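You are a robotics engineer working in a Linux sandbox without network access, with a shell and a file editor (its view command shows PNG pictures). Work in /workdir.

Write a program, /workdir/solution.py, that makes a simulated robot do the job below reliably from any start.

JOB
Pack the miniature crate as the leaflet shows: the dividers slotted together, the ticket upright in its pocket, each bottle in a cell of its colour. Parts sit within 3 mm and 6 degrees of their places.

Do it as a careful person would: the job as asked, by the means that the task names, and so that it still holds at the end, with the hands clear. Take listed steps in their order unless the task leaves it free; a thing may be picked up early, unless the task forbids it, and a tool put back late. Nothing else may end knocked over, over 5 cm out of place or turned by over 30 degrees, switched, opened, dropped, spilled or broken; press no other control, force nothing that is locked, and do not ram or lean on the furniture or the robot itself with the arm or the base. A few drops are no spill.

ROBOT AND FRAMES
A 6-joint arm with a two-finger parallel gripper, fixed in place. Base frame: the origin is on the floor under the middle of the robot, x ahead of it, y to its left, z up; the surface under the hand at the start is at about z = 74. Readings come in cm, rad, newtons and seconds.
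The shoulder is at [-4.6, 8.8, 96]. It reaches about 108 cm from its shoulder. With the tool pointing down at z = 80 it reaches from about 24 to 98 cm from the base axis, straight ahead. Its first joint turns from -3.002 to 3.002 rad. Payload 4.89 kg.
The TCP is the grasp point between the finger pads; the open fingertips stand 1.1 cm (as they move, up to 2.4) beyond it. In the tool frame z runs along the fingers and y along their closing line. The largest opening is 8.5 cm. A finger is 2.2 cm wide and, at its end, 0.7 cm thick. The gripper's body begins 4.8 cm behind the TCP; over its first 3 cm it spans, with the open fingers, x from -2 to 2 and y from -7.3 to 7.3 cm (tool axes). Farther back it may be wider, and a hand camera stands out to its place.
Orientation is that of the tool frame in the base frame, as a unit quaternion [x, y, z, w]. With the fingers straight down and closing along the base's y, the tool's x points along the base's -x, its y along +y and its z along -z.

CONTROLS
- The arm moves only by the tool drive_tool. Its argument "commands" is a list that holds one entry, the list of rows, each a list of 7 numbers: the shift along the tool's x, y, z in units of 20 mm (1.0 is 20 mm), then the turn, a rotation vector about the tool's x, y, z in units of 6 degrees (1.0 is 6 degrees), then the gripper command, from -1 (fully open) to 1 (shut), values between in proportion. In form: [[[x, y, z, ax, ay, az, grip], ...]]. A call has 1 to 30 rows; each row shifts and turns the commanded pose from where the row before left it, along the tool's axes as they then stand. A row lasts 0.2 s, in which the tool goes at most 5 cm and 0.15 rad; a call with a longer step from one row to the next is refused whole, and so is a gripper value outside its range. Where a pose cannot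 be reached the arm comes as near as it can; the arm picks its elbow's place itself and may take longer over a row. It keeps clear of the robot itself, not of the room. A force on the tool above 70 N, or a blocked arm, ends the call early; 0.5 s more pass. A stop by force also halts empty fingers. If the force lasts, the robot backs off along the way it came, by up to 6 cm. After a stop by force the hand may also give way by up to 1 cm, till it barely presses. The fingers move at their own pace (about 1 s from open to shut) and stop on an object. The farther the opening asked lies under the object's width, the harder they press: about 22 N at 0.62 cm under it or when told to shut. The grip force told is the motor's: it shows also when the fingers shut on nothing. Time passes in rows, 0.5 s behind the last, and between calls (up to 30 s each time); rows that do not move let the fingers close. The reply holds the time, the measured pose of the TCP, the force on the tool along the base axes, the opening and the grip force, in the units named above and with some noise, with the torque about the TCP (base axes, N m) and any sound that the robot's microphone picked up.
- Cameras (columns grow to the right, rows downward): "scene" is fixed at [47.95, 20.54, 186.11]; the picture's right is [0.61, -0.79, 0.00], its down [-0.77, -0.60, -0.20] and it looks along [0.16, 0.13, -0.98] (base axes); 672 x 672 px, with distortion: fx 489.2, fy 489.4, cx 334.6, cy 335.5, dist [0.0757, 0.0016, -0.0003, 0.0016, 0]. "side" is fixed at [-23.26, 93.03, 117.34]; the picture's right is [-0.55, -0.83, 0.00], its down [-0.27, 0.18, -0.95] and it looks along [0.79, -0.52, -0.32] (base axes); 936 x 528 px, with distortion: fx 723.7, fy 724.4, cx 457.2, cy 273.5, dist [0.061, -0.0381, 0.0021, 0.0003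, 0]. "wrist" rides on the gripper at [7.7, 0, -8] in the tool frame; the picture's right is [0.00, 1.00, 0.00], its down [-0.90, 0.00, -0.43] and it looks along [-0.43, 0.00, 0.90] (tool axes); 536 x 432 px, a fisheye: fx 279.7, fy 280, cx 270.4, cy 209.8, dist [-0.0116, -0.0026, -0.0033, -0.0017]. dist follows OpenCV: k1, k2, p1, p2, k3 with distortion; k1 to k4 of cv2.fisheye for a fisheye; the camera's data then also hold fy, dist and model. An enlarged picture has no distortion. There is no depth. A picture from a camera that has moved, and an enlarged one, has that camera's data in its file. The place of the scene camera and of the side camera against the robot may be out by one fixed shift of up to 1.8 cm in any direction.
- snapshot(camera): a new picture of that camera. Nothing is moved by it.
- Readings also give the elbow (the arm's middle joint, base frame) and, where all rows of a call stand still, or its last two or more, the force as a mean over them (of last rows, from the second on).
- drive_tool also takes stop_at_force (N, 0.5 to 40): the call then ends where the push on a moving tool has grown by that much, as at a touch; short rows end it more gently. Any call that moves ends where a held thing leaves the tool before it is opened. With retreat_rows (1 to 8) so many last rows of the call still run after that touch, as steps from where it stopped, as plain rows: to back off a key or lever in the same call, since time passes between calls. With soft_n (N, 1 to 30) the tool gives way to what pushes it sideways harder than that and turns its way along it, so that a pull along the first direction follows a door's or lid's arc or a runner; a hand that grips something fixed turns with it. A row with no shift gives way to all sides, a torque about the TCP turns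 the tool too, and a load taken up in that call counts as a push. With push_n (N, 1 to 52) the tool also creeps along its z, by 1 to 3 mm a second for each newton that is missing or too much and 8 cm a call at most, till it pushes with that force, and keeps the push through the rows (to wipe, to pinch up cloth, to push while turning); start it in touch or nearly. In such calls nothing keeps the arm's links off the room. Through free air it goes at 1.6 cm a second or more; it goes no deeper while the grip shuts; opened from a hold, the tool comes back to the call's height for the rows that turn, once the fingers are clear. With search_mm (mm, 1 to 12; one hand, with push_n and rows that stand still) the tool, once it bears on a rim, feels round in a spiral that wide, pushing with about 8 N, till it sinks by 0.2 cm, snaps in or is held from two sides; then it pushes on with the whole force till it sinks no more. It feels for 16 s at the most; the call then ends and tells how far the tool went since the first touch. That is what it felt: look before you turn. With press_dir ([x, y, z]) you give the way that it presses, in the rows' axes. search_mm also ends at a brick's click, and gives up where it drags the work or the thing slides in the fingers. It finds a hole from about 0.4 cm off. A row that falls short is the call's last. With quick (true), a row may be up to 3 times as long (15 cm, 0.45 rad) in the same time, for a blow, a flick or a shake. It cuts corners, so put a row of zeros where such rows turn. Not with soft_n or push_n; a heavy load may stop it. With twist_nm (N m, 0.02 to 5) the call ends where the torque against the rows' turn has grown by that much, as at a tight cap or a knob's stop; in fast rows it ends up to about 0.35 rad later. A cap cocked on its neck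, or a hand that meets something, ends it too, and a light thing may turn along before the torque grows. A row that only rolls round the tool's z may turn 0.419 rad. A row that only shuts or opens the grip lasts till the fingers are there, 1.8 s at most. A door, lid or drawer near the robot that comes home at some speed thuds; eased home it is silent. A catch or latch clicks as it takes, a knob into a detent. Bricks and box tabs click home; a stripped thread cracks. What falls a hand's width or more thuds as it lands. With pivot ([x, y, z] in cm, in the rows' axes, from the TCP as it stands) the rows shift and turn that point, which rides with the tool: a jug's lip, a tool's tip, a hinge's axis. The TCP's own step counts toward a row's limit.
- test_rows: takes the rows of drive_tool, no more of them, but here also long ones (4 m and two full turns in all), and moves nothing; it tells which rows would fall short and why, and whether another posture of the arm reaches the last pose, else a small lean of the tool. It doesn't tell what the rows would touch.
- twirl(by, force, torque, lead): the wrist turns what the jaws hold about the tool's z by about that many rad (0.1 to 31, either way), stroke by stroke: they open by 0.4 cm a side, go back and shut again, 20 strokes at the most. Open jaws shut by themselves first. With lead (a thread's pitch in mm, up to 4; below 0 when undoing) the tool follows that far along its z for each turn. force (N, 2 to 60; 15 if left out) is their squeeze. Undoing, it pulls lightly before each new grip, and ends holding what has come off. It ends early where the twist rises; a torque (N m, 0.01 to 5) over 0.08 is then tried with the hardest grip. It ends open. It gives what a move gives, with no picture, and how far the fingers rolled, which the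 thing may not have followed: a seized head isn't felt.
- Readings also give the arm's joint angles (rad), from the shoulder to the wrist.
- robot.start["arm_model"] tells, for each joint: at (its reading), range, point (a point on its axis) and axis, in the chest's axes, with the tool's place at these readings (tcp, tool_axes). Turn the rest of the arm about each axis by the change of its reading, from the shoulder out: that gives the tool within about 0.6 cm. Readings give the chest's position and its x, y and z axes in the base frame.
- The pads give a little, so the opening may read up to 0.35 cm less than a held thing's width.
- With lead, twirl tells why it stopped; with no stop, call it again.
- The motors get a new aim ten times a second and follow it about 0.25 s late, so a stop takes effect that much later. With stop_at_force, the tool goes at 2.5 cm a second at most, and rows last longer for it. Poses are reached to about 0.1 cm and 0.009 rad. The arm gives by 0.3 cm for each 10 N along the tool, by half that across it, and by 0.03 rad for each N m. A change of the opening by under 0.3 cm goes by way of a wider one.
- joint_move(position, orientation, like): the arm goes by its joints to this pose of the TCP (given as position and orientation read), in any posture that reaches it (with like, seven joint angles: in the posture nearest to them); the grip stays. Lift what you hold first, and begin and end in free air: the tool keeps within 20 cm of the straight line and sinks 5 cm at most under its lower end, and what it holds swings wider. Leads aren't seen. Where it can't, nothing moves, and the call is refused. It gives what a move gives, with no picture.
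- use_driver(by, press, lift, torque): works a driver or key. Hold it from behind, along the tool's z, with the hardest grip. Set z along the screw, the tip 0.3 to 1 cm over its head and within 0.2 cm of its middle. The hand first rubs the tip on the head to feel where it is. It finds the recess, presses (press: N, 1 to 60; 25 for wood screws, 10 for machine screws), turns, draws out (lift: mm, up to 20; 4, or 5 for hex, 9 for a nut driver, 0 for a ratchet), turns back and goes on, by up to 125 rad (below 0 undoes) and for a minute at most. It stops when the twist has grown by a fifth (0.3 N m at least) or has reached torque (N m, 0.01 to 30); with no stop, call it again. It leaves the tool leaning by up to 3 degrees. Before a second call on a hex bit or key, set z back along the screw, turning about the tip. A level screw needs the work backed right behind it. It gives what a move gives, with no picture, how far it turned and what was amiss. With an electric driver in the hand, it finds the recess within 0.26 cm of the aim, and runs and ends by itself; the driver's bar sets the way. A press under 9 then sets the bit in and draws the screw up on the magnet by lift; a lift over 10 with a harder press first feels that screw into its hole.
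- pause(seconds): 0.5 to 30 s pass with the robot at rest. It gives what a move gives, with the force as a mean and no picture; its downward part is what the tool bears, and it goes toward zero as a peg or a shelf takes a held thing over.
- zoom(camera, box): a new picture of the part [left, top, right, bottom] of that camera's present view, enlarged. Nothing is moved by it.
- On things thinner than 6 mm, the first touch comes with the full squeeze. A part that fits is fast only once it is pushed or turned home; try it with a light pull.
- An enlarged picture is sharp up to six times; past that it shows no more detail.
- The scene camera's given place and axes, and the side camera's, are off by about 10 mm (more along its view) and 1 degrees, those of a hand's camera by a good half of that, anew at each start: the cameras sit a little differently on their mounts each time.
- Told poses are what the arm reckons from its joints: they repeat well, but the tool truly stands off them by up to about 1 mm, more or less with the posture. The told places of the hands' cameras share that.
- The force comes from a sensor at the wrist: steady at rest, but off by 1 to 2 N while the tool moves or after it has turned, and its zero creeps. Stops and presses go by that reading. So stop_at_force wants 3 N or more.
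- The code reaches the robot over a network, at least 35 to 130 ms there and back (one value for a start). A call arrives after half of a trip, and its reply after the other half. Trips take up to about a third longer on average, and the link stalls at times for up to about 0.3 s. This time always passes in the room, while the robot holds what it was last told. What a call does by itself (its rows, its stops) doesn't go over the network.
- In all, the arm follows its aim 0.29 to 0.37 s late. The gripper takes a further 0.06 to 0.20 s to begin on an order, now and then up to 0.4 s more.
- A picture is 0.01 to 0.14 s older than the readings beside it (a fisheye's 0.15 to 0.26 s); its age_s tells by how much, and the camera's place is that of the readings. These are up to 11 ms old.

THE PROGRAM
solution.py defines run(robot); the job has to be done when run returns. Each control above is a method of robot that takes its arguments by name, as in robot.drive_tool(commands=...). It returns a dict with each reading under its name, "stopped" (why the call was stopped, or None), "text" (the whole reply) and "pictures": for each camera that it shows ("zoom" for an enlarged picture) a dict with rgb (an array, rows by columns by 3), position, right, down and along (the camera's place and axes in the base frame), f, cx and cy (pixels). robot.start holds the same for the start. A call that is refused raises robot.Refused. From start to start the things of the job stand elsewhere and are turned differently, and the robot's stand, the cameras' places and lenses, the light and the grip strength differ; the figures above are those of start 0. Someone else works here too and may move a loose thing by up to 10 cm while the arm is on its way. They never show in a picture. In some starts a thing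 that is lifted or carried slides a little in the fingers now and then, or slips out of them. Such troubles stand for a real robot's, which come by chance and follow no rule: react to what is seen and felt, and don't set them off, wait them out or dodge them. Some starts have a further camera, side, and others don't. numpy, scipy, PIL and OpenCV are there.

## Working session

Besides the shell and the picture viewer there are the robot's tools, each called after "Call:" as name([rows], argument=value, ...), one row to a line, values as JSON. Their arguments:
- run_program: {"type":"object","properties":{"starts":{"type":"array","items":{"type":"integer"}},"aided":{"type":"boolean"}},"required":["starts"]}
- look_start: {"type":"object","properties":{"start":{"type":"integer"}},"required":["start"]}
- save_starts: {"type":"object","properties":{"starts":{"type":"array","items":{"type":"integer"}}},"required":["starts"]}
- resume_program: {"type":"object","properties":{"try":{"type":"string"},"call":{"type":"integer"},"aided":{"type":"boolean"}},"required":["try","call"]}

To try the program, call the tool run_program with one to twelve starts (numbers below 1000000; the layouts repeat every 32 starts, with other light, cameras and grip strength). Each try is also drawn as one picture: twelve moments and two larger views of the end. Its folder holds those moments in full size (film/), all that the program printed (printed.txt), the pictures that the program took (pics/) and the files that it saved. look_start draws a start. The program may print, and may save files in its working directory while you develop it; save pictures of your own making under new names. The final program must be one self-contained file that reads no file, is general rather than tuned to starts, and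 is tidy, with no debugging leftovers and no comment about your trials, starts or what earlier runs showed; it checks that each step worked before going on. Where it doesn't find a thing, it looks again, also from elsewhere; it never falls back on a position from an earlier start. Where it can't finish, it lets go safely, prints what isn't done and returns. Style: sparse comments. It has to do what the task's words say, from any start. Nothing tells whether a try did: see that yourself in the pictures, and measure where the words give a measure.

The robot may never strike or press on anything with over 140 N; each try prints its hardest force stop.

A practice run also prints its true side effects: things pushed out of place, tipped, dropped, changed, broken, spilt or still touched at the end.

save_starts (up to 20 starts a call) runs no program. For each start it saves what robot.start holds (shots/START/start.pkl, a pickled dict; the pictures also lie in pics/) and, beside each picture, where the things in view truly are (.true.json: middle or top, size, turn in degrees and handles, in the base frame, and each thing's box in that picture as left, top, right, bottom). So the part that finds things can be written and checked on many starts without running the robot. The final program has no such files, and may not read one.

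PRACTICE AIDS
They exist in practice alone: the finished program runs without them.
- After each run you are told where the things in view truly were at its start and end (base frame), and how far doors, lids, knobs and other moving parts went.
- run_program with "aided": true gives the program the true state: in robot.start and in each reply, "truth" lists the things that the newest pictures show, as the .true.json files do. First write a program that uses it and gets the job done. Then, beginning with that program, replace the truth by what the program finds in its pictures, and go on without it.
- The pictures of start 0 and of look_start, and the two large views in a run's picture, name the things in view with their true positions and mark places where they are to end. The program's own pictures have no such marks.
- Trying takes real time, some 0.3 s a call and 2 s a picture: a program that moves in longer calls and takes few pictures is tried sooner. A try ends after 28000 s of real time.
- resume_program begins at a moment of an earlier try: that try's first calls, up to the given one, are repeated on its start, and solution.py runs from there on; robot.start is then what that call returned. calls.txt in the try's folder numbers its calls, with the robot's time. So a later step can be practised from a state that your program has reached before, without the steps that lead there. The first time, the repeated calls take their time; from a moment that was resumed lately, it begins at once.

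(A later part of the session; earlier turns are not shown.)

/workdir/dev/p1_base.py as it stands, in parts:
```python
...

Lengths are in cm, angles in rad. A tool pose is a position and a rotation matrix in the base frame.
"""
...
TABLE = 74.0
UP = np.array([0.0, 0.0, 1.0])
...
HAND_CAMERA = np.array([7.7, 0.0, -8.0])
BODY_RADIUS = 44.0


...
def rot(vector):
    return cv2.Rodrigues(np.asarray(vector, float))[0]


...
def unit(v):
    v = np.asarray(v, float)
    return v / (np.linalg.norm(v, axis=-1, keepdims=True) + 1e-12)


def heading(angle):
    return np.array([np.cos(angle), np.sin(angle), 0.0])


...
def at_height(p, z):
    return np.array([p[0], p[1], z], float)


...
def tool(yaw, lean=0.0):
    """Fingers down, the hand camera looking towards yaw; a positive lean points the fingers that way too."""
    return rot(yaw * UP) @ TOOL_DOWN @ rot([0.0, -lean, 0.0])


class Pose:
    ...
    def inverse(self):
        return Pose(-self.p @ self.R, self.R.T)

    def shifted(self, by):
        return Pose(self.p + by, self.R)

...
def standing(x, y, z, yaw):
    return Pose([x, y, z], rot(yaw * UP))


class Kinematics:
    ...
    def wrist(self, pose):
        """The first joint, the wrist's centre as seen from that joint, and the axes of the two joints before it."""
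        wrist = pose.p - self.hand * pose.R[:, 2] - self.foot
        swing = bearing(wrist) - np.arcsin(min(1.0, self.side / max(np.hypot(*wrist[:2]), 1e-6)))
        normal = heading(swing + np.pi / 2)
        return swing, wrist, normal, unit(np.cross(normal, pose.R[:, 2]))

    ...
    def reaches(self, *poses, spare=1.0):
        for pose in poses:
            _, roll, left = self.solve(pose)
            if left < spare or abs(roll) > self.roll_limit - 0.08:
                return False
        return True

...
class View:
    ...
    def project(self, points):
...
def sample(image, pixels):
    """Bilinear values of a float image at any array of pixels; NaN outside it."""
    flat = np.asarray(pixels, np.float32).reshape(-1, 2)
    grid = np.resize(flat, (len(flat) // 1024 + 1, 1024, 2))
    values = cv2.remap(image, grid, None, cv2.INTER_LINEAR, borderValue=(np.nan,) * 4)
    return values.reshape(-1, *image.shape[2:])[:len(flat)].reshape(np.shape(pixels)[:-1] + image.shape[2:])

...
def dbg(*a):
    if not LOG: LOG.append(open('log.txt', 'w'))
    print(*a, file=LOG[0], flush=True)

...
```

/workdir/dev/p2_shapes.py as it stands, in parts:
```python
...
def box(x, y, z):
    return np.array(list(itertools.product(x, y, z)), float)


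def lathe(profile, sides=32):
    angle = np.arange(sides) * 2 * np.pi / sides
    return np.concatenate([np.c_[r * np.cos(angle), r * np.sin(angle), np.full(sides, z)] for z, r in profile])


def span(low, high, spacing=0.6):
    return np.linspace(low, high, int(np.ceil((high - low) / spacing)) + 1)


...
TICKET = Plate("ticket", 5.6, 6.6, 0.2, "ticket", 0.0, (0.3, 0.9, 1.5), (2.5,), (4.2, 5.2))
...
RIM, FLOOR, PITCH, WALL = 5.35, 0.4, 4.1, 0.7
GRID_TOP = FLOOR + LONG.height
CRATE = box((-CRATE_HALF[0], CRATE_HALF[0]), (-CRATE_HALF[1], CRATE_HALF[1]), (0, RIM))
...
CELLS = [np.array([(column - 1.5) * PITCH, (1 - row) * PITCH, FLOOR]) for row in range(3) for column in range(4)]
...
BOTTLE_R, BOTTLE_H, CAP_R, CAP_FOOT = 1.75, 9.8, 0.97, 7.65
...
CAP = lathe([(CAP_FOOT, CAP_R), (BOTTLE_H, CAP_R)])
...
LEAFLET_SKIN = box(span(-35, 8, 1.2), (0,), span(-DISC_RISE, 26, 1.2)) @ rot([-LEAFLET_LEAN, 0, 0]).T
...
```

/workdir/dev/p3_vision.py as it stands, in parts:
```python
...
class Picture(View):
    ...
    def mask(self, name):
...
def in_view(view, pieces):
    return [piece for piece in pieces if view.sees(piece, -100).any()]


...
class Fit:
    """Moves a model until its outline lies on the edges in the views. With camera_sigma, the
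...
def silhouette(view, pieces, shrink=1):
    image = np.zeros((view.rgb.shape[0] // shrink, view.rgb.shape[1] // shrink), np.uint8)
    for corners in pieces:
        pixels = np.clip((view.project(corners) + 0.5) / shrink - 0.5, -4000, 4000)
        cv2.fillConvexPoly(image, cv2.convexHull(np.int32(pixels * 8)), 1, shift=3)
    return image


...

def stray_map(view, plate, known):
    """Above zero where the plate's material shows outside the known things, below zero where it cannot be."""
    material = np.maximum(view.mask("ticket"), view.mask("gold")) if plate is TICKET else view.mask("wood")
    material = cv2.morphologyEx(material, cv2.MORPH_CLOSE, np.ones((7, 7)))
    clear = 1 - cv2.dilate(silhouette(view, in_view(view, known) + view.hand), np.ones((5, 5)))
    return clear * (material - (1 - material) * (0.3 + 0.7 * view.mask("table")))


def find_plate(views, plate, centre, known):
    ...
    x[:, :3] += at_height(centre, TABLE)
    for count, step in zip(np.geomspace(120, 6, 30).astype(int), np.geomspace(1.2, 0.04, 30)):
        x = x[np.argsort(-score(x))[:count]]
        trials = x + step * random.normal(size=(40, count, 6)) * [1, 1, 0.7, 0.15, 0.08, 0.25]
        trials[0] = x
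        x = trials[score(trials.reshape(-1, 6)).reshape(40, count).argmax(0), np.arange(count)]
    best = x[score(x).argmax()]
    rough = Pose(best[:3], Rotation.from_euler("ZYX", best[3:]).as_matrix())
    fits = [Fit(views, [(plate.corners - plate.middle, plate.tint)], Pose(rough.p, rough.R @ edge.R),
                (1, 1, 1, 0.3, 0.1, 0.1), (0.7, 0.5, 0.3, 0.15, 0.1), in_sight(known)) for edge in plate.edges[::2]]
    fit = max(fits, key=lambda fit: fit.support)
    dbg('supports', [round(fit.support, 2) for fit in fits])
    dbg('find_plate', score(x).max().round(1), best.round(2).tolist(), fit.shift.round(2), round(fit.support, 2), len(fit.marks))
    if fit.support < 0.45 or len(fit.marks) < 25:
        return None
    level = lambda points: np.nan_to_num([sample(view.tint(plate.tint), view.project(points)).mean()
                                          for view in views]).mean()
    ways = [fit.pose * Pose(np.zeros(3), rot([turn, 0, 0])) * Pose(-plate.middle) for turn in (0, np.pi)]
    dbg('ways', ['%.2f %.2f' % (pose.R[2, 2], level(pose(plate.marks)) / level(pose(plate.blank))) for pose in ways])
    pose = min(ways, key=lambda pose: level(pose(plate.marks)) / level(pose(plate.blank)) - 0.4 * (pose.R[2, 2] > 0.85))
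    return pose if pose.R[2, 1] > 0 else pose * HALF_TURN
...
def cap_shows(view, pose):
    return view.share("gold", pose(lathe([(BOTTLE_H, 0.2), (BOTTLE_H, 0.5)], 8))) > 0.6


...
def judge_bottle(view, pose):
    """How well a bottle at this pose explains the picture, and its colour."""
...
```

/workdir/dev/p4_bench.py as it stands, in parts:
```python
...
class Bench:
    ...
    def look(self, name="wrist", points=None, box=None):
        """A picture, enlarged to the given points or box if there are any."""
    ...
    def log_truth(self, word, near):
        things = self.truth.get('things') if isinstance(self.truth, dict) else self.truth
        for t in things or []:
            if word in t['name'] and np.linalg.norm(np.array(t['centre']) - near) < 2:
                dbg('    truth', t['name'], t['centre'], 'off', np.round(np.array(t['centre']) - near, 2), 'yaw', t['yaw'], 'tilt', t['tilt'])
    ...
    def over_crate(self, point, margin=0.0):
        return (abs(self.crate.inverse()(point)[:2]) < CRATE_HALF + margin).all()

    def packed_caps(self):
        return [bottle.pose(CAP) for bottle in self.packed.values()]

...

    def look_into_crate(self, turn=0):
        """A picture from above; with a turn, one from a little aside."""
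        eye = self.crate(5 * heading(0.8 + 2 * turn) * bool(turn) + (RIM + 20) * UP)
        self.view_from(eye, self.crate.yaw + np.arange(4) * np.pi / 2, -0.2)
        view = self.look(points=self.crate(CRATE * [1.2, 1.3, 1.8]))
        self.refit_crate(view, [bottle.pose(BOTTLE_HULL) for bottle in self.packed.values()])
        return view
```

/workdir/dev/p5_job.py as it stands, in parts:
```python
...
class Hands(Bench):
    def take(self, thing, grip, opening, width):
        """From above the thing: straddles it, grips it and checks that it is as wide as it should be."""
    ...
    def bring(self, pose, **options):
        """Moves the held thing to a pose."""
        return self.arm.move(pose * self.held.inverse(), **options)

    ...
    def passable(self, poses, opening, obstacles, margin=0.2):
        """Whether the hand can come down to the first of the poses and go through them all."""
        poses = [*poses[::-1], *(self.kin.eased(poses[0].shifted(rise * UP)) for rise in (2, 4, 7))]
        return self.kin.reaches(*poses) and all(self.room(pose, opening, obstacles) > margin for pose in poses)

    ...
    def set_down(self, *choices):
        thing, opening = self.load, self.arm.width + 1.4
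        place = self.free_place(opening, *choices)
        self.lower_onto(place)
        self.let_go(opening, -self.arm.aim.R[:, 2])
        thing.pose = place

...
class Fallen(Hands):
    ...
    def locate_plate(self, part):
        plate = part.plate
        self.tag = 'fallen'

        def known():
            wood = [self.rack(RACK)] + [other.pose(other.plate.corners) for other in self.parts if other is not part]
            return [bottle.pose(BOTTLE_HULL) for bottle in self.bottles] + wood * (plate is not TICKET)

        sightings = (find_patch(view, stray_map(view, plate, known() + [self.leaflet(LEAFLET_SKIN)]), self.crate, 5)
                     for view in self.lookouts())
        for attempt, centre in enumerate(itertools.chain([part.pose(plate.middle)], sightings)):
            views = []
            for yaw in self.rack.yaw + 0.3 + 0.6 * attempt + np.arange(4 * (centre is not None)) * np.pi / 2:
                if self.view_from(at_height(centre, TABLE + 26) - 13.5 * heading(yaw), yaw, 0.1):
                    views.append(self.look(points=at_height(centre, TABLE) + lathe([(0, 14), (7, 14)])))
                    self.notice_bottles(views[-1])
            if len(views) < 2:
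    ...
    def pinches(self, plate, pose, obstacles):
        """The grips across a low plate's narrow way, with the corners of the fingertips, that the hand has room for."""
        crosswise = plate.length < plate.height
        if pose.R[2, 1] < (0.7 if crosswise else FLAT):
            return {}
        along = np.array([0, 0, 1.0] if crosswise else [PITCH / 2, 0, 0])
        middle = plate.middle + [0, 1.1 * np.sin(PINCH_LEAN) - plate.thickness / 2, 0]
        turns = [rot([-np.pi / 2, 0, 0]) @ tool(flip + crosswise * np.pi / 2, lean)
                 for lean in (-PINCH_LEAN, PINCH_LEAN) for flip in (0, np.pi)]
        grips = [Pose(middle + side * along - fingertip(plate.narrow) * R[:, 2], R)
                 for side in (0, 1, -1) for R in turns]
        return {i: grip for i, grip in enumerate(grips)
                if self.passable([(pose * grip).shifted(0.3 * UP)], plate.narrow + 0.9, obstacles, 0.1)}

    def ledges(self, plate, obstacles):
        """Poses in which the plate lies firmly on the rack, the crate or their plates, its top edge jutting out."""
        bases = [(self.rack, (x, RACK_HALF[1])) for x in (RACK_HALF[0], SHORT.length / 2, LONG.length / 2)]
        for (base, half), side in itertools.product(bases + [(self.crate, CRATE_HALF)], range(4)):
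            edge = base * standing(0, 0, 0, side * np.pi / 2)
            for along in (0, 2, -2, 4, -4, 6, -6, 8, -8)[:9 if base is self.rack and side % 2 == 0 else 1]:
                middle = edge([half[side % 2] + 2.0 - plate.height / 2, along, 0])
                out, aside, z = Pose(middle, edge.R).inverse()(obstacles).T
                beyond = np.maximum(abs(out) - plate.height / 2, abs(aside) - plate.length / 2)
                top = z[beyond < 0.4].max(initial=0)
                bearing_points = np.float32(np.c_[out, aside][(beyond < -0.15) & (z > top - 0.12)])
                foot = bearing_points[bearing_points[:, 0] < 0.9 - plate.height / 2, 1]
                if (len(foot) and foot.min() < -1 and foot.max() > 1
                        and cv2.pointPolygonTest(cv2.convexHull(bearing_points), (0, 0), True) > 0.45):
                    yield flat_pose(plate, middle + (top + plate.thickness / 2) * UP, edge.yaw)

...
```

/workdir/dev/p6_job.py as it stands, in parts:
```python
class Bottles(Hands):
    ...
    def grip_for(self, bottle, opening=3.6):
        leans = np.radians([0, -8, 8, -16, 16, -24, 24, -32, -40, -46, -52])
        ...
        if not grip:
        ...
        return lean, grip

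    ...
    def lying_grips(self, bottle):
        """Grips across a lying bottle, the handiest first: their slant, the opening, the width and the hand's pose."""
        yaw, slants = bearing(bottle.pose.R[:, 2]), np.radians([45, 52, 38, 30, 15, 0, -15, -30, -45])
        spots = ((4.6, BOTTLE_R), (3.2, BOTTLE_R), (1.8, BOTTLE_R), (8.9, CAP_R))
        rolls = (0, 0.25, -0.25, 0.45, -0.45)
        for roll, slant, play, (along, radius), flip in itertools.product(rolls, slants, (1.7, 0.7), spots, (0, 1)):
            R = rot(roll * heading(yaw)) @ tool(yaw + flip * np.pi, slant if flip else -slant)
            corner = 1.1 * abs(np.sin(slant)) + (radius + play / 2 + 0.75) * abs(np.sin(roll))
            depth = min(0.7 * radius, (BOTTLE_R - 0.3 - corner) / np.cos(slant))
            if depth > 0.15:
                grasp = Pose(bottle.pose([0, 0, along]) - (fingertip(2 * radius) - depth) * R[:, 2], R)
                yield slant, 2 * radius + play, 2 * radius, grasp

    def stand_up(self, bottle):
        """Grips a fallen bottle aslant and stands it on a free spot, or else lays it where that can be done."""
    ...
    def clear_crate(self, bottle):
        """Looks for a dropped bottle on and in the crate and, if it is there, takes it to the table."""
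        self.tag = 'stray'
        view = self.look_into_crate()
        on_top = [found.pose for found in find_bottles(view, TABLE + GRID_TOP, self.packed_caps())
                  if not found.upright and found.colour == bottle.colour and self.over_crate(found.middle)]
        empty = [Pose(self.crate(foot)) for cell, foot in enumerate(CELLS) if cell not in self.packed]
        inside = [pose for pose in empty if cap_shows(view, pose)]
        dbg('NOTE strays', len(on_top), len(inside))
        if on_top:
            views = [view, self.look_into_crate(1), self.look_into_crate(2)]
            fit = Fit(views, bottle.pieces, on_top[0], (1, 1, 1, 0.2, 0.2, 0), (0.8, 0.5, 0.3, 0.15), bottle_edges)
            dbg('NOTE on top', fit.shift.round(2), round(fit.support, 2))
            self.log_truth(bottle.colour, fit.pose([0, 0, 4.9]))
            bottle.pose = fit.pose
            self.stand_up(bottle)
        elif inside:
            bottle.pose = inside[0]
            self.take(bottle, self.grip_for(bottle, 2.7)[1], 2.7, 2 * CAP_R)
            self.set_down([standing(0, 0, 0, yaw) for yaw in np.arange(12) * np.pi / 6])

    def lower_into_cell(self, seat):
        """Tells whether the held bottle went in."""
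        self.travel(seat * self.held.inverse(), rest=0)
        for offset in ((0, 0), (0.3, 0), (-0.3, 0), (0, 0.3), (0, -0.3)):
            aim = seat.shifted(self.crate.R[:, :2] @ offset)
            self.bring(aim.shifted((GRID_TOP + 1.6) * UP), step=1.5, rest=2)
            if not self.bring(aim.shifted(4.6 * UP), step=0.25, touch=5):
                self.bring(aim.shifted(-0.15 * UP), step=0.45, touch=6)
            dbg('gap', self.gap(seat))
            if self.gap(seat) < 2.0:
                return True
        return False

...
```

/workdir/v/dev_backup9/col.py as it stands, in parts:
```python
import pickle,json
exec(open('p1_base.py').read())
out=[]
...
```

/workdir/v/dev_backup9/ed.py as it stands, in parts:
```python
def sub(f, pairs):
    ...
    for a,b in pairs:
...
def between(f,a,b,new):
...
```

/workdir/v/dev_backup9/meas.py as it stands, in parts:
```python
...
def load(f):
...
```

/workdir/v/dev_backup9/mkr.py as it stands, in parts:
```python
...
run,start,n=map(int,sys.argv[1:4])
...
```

```bash
cd /workdir/dev; python3 - <<'EOF'
import pickle,glob,numpy as np
print(sorted(round(float(np.hypot(*(np.array(pickle.load(open(f,'rb'))['position'][:2])-[6,0]))),1) for f in glob.glob('/workdir/shots/*/start.pkl')))
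from ed import *
sub('p1_base.py',[
("BODY_RADIUS = 44.0\n","BODY_RADIUS, WRIST_RADIUS = 44.0, 38.0\n"),
("""            if left < spare or abs(roll) > self.roll_limit - 0.08:
""","""            if left < spare or abs(roll) > self.roll_limit - 0.08 or np.hypot(*self.wrist(pose)[1][:2]) < WRIST_RADIUS:
"""),
])
s=open('p3_vision.py').read()
i=s.index("def stray_map("); j=s.index("    fits = [Fit(views, [(plate.corners")
print(s[i:j])
between('p3_vision.py',"def stray_map(","    fits = [Fit(views, [(plate.corners",'''def stray_map(view, tint, known):
    """Above zero where a material shows outside the known things, below zero where it cannot be."""
    material = np.maximum(view.mask(tint), view.mask("gold")) if tint == "ticket" else view.mask(tint)
    material = cv2.morphologyEx(material, cv2.MORPH_CLOSE, np.ones((7, 7)))
    clear = 1 - cv2.dilate(silhouette(view, in_view(view, known) + view.hand), np.ones((5, 5)))
    return clear * (material - (1 - material) * (0.3 + 0.7 * view.mask("table")))


def search_pose(views, pieces, centre, low, high, thin=False):
    """Random search for the pose, as a shift from the centre and Euler angles within the bounds, at which the
    pieces (points, their material and what is known of it) best cover what the pictures leave unexplained."""
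    blur = lambda view: 0.35 * view.f[0] / np.linalg.norm(centre - view.pose.p)
    maps = [[cv2.GaussianBlur(stray_map(view, tint, known), (0, 0), blur(view)) for view in views]
            for _, tint, known in pieces]

    def score(x):
        R, total = Rotation.from_euler("ZYX", x[:, 3:]).as_matrix(), 0
        for (cells, _, _), gains in zip(pieces, maps):
            points = x[:, None, :3] + cells @ R.transpose(0, 2, 1)
            total += 3 * np.minimum(0, points[..., 2].min(1) - TABLE)
            for view, gain in zip(views, gains):
                ray = x[:, :3] - view.pose.p
                facing = abs((unit(ray) * R[:, :, 1]).sum(1)) + 0.08 if thin else 1
                area = facing * (25 / np.linalg.norm(ray, axis=1)) ** 2
                total += area * np.nan_to_num(sample(gain, view.project(points))).mean(1)
        return total

    random = np.random.default_rng(0)
    x = random.uniform(low, high, (12000, 6))
    x[:, :3] += at_height(centre, TABLE)
    for count, step in zip(np.geomspace(120, 6, 30).astype(int), np.geomspace(1.2, 0.04, 30)):
        x = x[np.argsort(-score(x))[:count]]
        trials = x + step * random.normal(size=(40, count, 6)) * [1, 1, 0.7, 0.15, 0.08, 0.25]
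        trials[0] = x
        x = trials[score(trials.reshape(-1, 6)).reshape(40, count).argmax(0), np.arange(count)]
    best = x[score(x).argmax()]
    dbg('search', (score(x).max() / len(views)).round(2), best.round(2).tolist())
    return Pose(best[:3], Rotation.from_euler("ZYX", best[3:]).as_matrix())


def find_plate(views, plate, centre, known):
    """The pose of a plate that lies or leans near the centre, or None."""
    along, across = (span(0.5, side - 0.5, 1.1) - side / 2 for side in (plate.length, plate.height))
    rough = search_pose(views, [(box(along, (0,), across), plate.tint, known)], centre,
                        (-10, -10, 0.2, 0, -0.15, 0), (10, 10, 7, np.pi, 0.15, np.pi), thin=True)
''')
sub('p3_vision.py',[
("dbg('find_plate', score(x).max().round(1), best.round(2).tolist(), fit.shift","dbg('find_plate', fit.shift"),
])
open('p3_vision.py','a').write('''

def find_stray(views, bottle, crate, known):
    """The pose of that bottle if it lies or leans on the crate, or None."""
    middle = BOTTLE_H / 2 * UP
    cap = lathe([(z, 0.7) for z in (8.0, 8.7, 9.4)], 6) - middle
    body = lathe([(z, 1.4) for z in (0.5, 1.8, 3.2, 4.6, 6.0)], 6) - middle
    rough = search_pose(views, [(cap, "gold", known), (body, bottle.colour, [])], crate.p,
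                        (-11, -11, GRID_TOP, 0, 0, 0), (11, 11, GRID_TOP + 6, 2 * np.pi, 0, 1.9))
    fit = Fit(views, bottle.pieces, rough * Pose(-middle), (1, 1, 1, 0.2, 0.2, 0), (0.6, 0.4, 0.3, 0.15), bottle_edges)
    unexplained = np.mean([sample(stray_map(view, "gold", known), view.project(fit.pose(cap + middle))) for view in views])
    likeness = np.mean([judge_bottle(view, fit.pose)[0] for view in views])
    dbg('NOTE stray', (crate.inverse() * fit.pose)(middle).round(1), 'tilt', np.degrees(np.arccos(fit.pose.R[2, 2])).round(), fit.shift.round(2), round(fit.support, 2), round(unexplained, 2), round(likeness, 2))
    return fit.pose if unexplained > 0.25 and likeness > 0.4 and fit.support > 0.3 else None
''')
sub('p5_job.py',[
("stray_map(view, plate, known() +","stray_map(view, plate.tint, known() +"),
("""        return {i: grip for i, grip in enumerate(grips)
                if self.passable([(pose * grip).shifted(0.3 * UP)], plate.narrow + 0.9, obstacles, 0.1)}
""","""        return {i: grip for i, grip in enumerate(grips)
                if all(self.passable([(pose * grip).shifted(0.3 * UP)], plate.narrow + play, obstacles, 0.1)
                       for play in (0.9, 0))}
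"""),
("""                bearing_points = np.float32(np.c_[out, aside][(beyond < -0.15) & (z > top - 0.12)])
""","""                bears = (beyond < -0.15) & (abs(aside) < plate.length / 2 - 0.9) & (z > top - 0.12)
                bearing_points = np.float32(np.c_[out, aside][bears])
"""),
])
sub('p4_bench.py',[
('''    def look_into_crate(self, turn=0):
        """A picture from above; with a turn, one from a little aside."""
        eye = self.crate(5 * heading(0.8 + 2 * turn) * bool(turn) + (RIM + 20) * UP)
''','''    def look_into_crate(self, turn=0, wide=1.0):
        """A picture from above; with a turn, one from a little aside."""
        eye = self.crate(wide * (5 * heading(0.8 + 2 * turn) * bool(turn) + (RIM + 20) * UP))
'''),
("view = self.look(points=self.crate(CRATE * [1.2, 1.3, 1.8]))","view = self.look(points=self.crate(wide * CRATE * [1.2, 1.3, 1.8]))"),
])
between('p6_job.py',"        self.tag = 'stray'","    def lower_into_cell",'''        self.tag = 'stray'
        views, ticket = [self.look_into_crate(turn, 1.3) for turn in (0, 1, 2)], self.parts[-1]
        empty = [Pose(self.crate(foot)) for cell, foot in enumerate(CELLS) if cell not in self.packed]
        inside = [pose for pose in empty if sum(cap_shows(view, pose) for view in views) >= 2]
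        known = [other.pose(CAP) for other in self.bottles if other is not bottle] + [ticket.pose(TICKET.corners)]
        on_top = find_stray(views, bottle, self.crate, known + self.packed_caps() + [self.leaflet(LEAFLET_SKIN)])
        dbg('NOTE strays', bool(on_top), len(inside))
        if on_top and on_top.p[2] > TABLE + 2.5 and self.over_crate(on_top.p, 2.0):
            self.log_truth(bottle.colour, on_top([0, 0, 4.9]))
            bottle.pose = on_top
            self.stand_up(bottle)
        elif inside:
            bottle.pose = inside[0]
            self.take(bottle, self.grip_for(bottle, 2.7)[1], 2.7, 2 * CAP_R)
            self.set_down([standing(0, 0, 0, yaw) for yaw in np.arange(12) * np.pi / 6])

''')
sub('p6_job.py',[
("""            self.bring(aim.shifted((GRID_TOP + 1.6) * UP), step=1.5, rest=2)
""","""            if self.bring(aim.shifted((GRID_TOP + 1.6) * UP), step=0.5, touch=8):
                return False
"""),
("""        rolls = (0, 0.25, -0.25, 0.45, -0.45)
""","""        rolls, raised = (0, 0.25, -0.25, 0.45, -0.45), rot(np.arcsin(bottle.pose.R[2, 2]) * heading(yaw - np.pi / 2))
"""),
("R = rot(roll * heading(yaw)) @ tool(","R = raised @ rot(roll * heading(yaw)) @ tool("),
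])
EOF
python3 mkx.py; cat mkr.py x_res.py; grep -n "def lower_into_cell" -A16 p6_job.py
```

```text
[44.2, 45.5, 47.4, 47.5, 47.7, 47.9, 48.2, 49.4, 50.2, 50.2, 50.3, 51.2, 51.5, 55.6, 56.2, 57.0]
def stray_map(view, plate, known):
    """Above zero where the plate's material shows outside the known things, below zero where it cannot be."""
    material = np.maximum(view.mask("ticket"), view.mask("gold")) if plate is TICKET else view.mask("wood")
    material = cv2.morphologyEx(material, cv2.MORPH_CLOSE, np.ones((7, 7)))
    clear = 1 - cv2.dilate(silhouette(view, in_view(view, known) + view.hand), np.ones((5, 5)))
    return clear * (material - (1 - material) * (0.3 + 0.7 * view.mask("table")))


def find_plate(views, plate, centre, known):
    """The pose, at any tilt, in which the plate best covers what the known things leave unexplained; or None."""
    along, across = (span(0.5, side - 0.5, 1.1) - side / 2 for side in (plate.length, plate.height))
    cells = box(along, (0,), across)
    blur = lambda view: 0.35 * view.f[0] / np.linalg.norm(centre - view.pose.p)
    maps = [cv2.GaussianBlur(stray_map(view, plate, known), (0, 0), blur(view)) for view in views]

    def score(x):
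        R = Rotation.from_euler("ZYX", x[:, 3:]).as_matrix()
        points = x[:, None, :3] + cells @ R.transpose(0, 2, 1)
        total = 3 * np.minimum(0, points[..., 2].min(1) - TABLE)
        for view, gain in zip(views, maps):
            ray = x[:, :3] - view.pose.p
            area = (abs((unit(ray) * R[:, :, 1]).sum(1)) + 0.08) * (25 / np.linalg.norm(ray, axis=1)) ** 2
            total += area * np.nan_to_num(sample(gain, view.project(points))).mean(1)
        return total * plate.length * plate.height / len(views)

    random = np.random.default_rng(0)
    x = random.uniform([-10, -10, 0.2, 0, -0.15, 0], [10, 10, 7, np.pi, 0.15, np.pi], (12000, 6))
    x[:, :3] += at_height(centre, TABLE)
    for count, step in zip(np.geomspace(120, 6, 30).astype(int), np.geomspace(1.2, 0.04, 30)):
        x = x[np.argsort(-score(x))[:count]]
        trials = x + step * random.normal(size=(40, count, 6)) * [1, 1, 0.7, 0.15, 0.08, 0.25]
        trials[0] = x
        x = trials[score(trials.reshape(-1, 6)).reshape(40, count).argmax(0), np.arange(count)]
    best = x[score(x).argmax()]
    rough = Pose(best[:3], Rotation.from_euler("ZYX", best[3:]).as_matrix())

"""mkr.py RUN START META X.py...: an experiment that restores the job's state from a picture's meta; resume at that picture's call"""
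import sys,pickle,base64,os,numpy as np,glob
run,start,n=map(int,sys.argv[1:4])
m=pickle.load(open(f'/workdir/runs/{run:03d}_start{start}/meta_{n:03d}.pkl','rb'))
s=pickle.load(open(f'/workdir/shots/{start%32}/start.pkl','rb'))
tables={}
errors={}
for f in sorted(glob.glob(f'/workdir/runs/{run:03d}_start{start}/meta_*.pkl'))[:n]:
    k=pickle.load(open(f,'rb')); tables[k['name']]=k['table']; errors[k['name']]=k['error']
for p in s['pictures'].values(): p['rgb']=p['rgb'].shape
def plain(x):
    if isinstance(x,dict): return {k:plain(v) for k,v in x.items()}
    if isinstance(x,(list,tuple)): return [plain(v) for v in x]
    if isinstance(x,(np.ndarray,np.generic)): return x.tolist()
    return x
m.pop('truth'); m.pop('pic'); s.pop('text',None); s.pop('truth',None)
src=''.join(open(f'/workdir/dev/{f}.py').read() for f in ('p1_base','p2_shapes','p3_vision','p4_bench','p5_job','p6_job'))
src+=f'''

STATE = {plain((s,m,tables,errors))!r}
def restored(robot):
    s, m, tables, errors = STATE
    now = robot.start
    robot = Counted(robot)
    for p in s['pictures'].values(): p['rgb'] = np.zeros(p['rgb'], np.uint8)
    robot.start = s
    robot.calls = m['call']
    job = Job(robot)
    P = lambda p: None if p is None else Pose(*p)
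    job.table = {{k: np.array(v) for k, v in tables.items()}}; job.error = {{k: np.array(v) for k, v in errors.items()}}
    job.crate, job.rack, job.leaflet = P(m['crate']), P(m['rack']), P(m['leaflet'])
    job.front = job.crate if job.crate.R[:, 1] @ job.crate.p > 0 else job.crate * HALF_TURN
    for part, (place, pose) in zip(job.parts, m['parts']): part.place, part.pose = place, P(pose)
    job.bottles = [Bottle(c, P(p)) for c, p in m['bottles']]
    job.packed = {{k: Bottle(c, Pose(job.crate(CELLS[k]))) for k, c in m['packed'].items()}}
    job.arm.note(now if 'position' in now else robot.pause(seconds=0.5)); job.arm.aim = job.arm.pose; job.arm.opening = min(8.5, job.arm.width)
    job.truth = None
    return job
'''
src+=''.join('\n\n'+open(a).read() for a in sys.argv[4:])
open('/workdir/solution.py','w').write(src); compile(src,'s','exec'); print('resume at call',m['call'])
def run(robot):
    job = restored(robot)
    try:
        part = [p for p in job.parts if p.place == 'loose'][0]
        job.insist(job.fit_plate, part)
        print('RECOVERED')
    except Exception:
        import traceback
        dbg(traceback.format_exc())
        print(traceback.format_exc()[-300:])
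105:    def lower_into_cell(self, seat):
106-        """Tells whether the held bottle went in."""
107-        self.travel(seat * self.held.inverse(), rest=0)
108-        for offset in ((0, 0), (0.3, 0), (-0.3, 0), (0, 0.3), (0, -0.3)):
109-            aim = seat.shifted(self.crate.R[:, :2] @ offset)
110-            if self.bring(aim.shifted((GRID_TOP + 1.6) * UP), step=0.5, touch=8):
111-                return False
112-            if not self.bring(aim.shifted(4.6 * UP), step=0.25, touch=5):
113-                self.bring(aim.shifted(-0.15 * UP), step=0.45, touch=6)
114-            dbg('gap', self.gap(seat))
115-            if self.gap(seat) < 2.0:
116-                return True
117-        return False
118-
119-    def upright_bottle(self, colour):
120-        """A bottle of that colour, seen standing just now."""
121-        if self.load:
```

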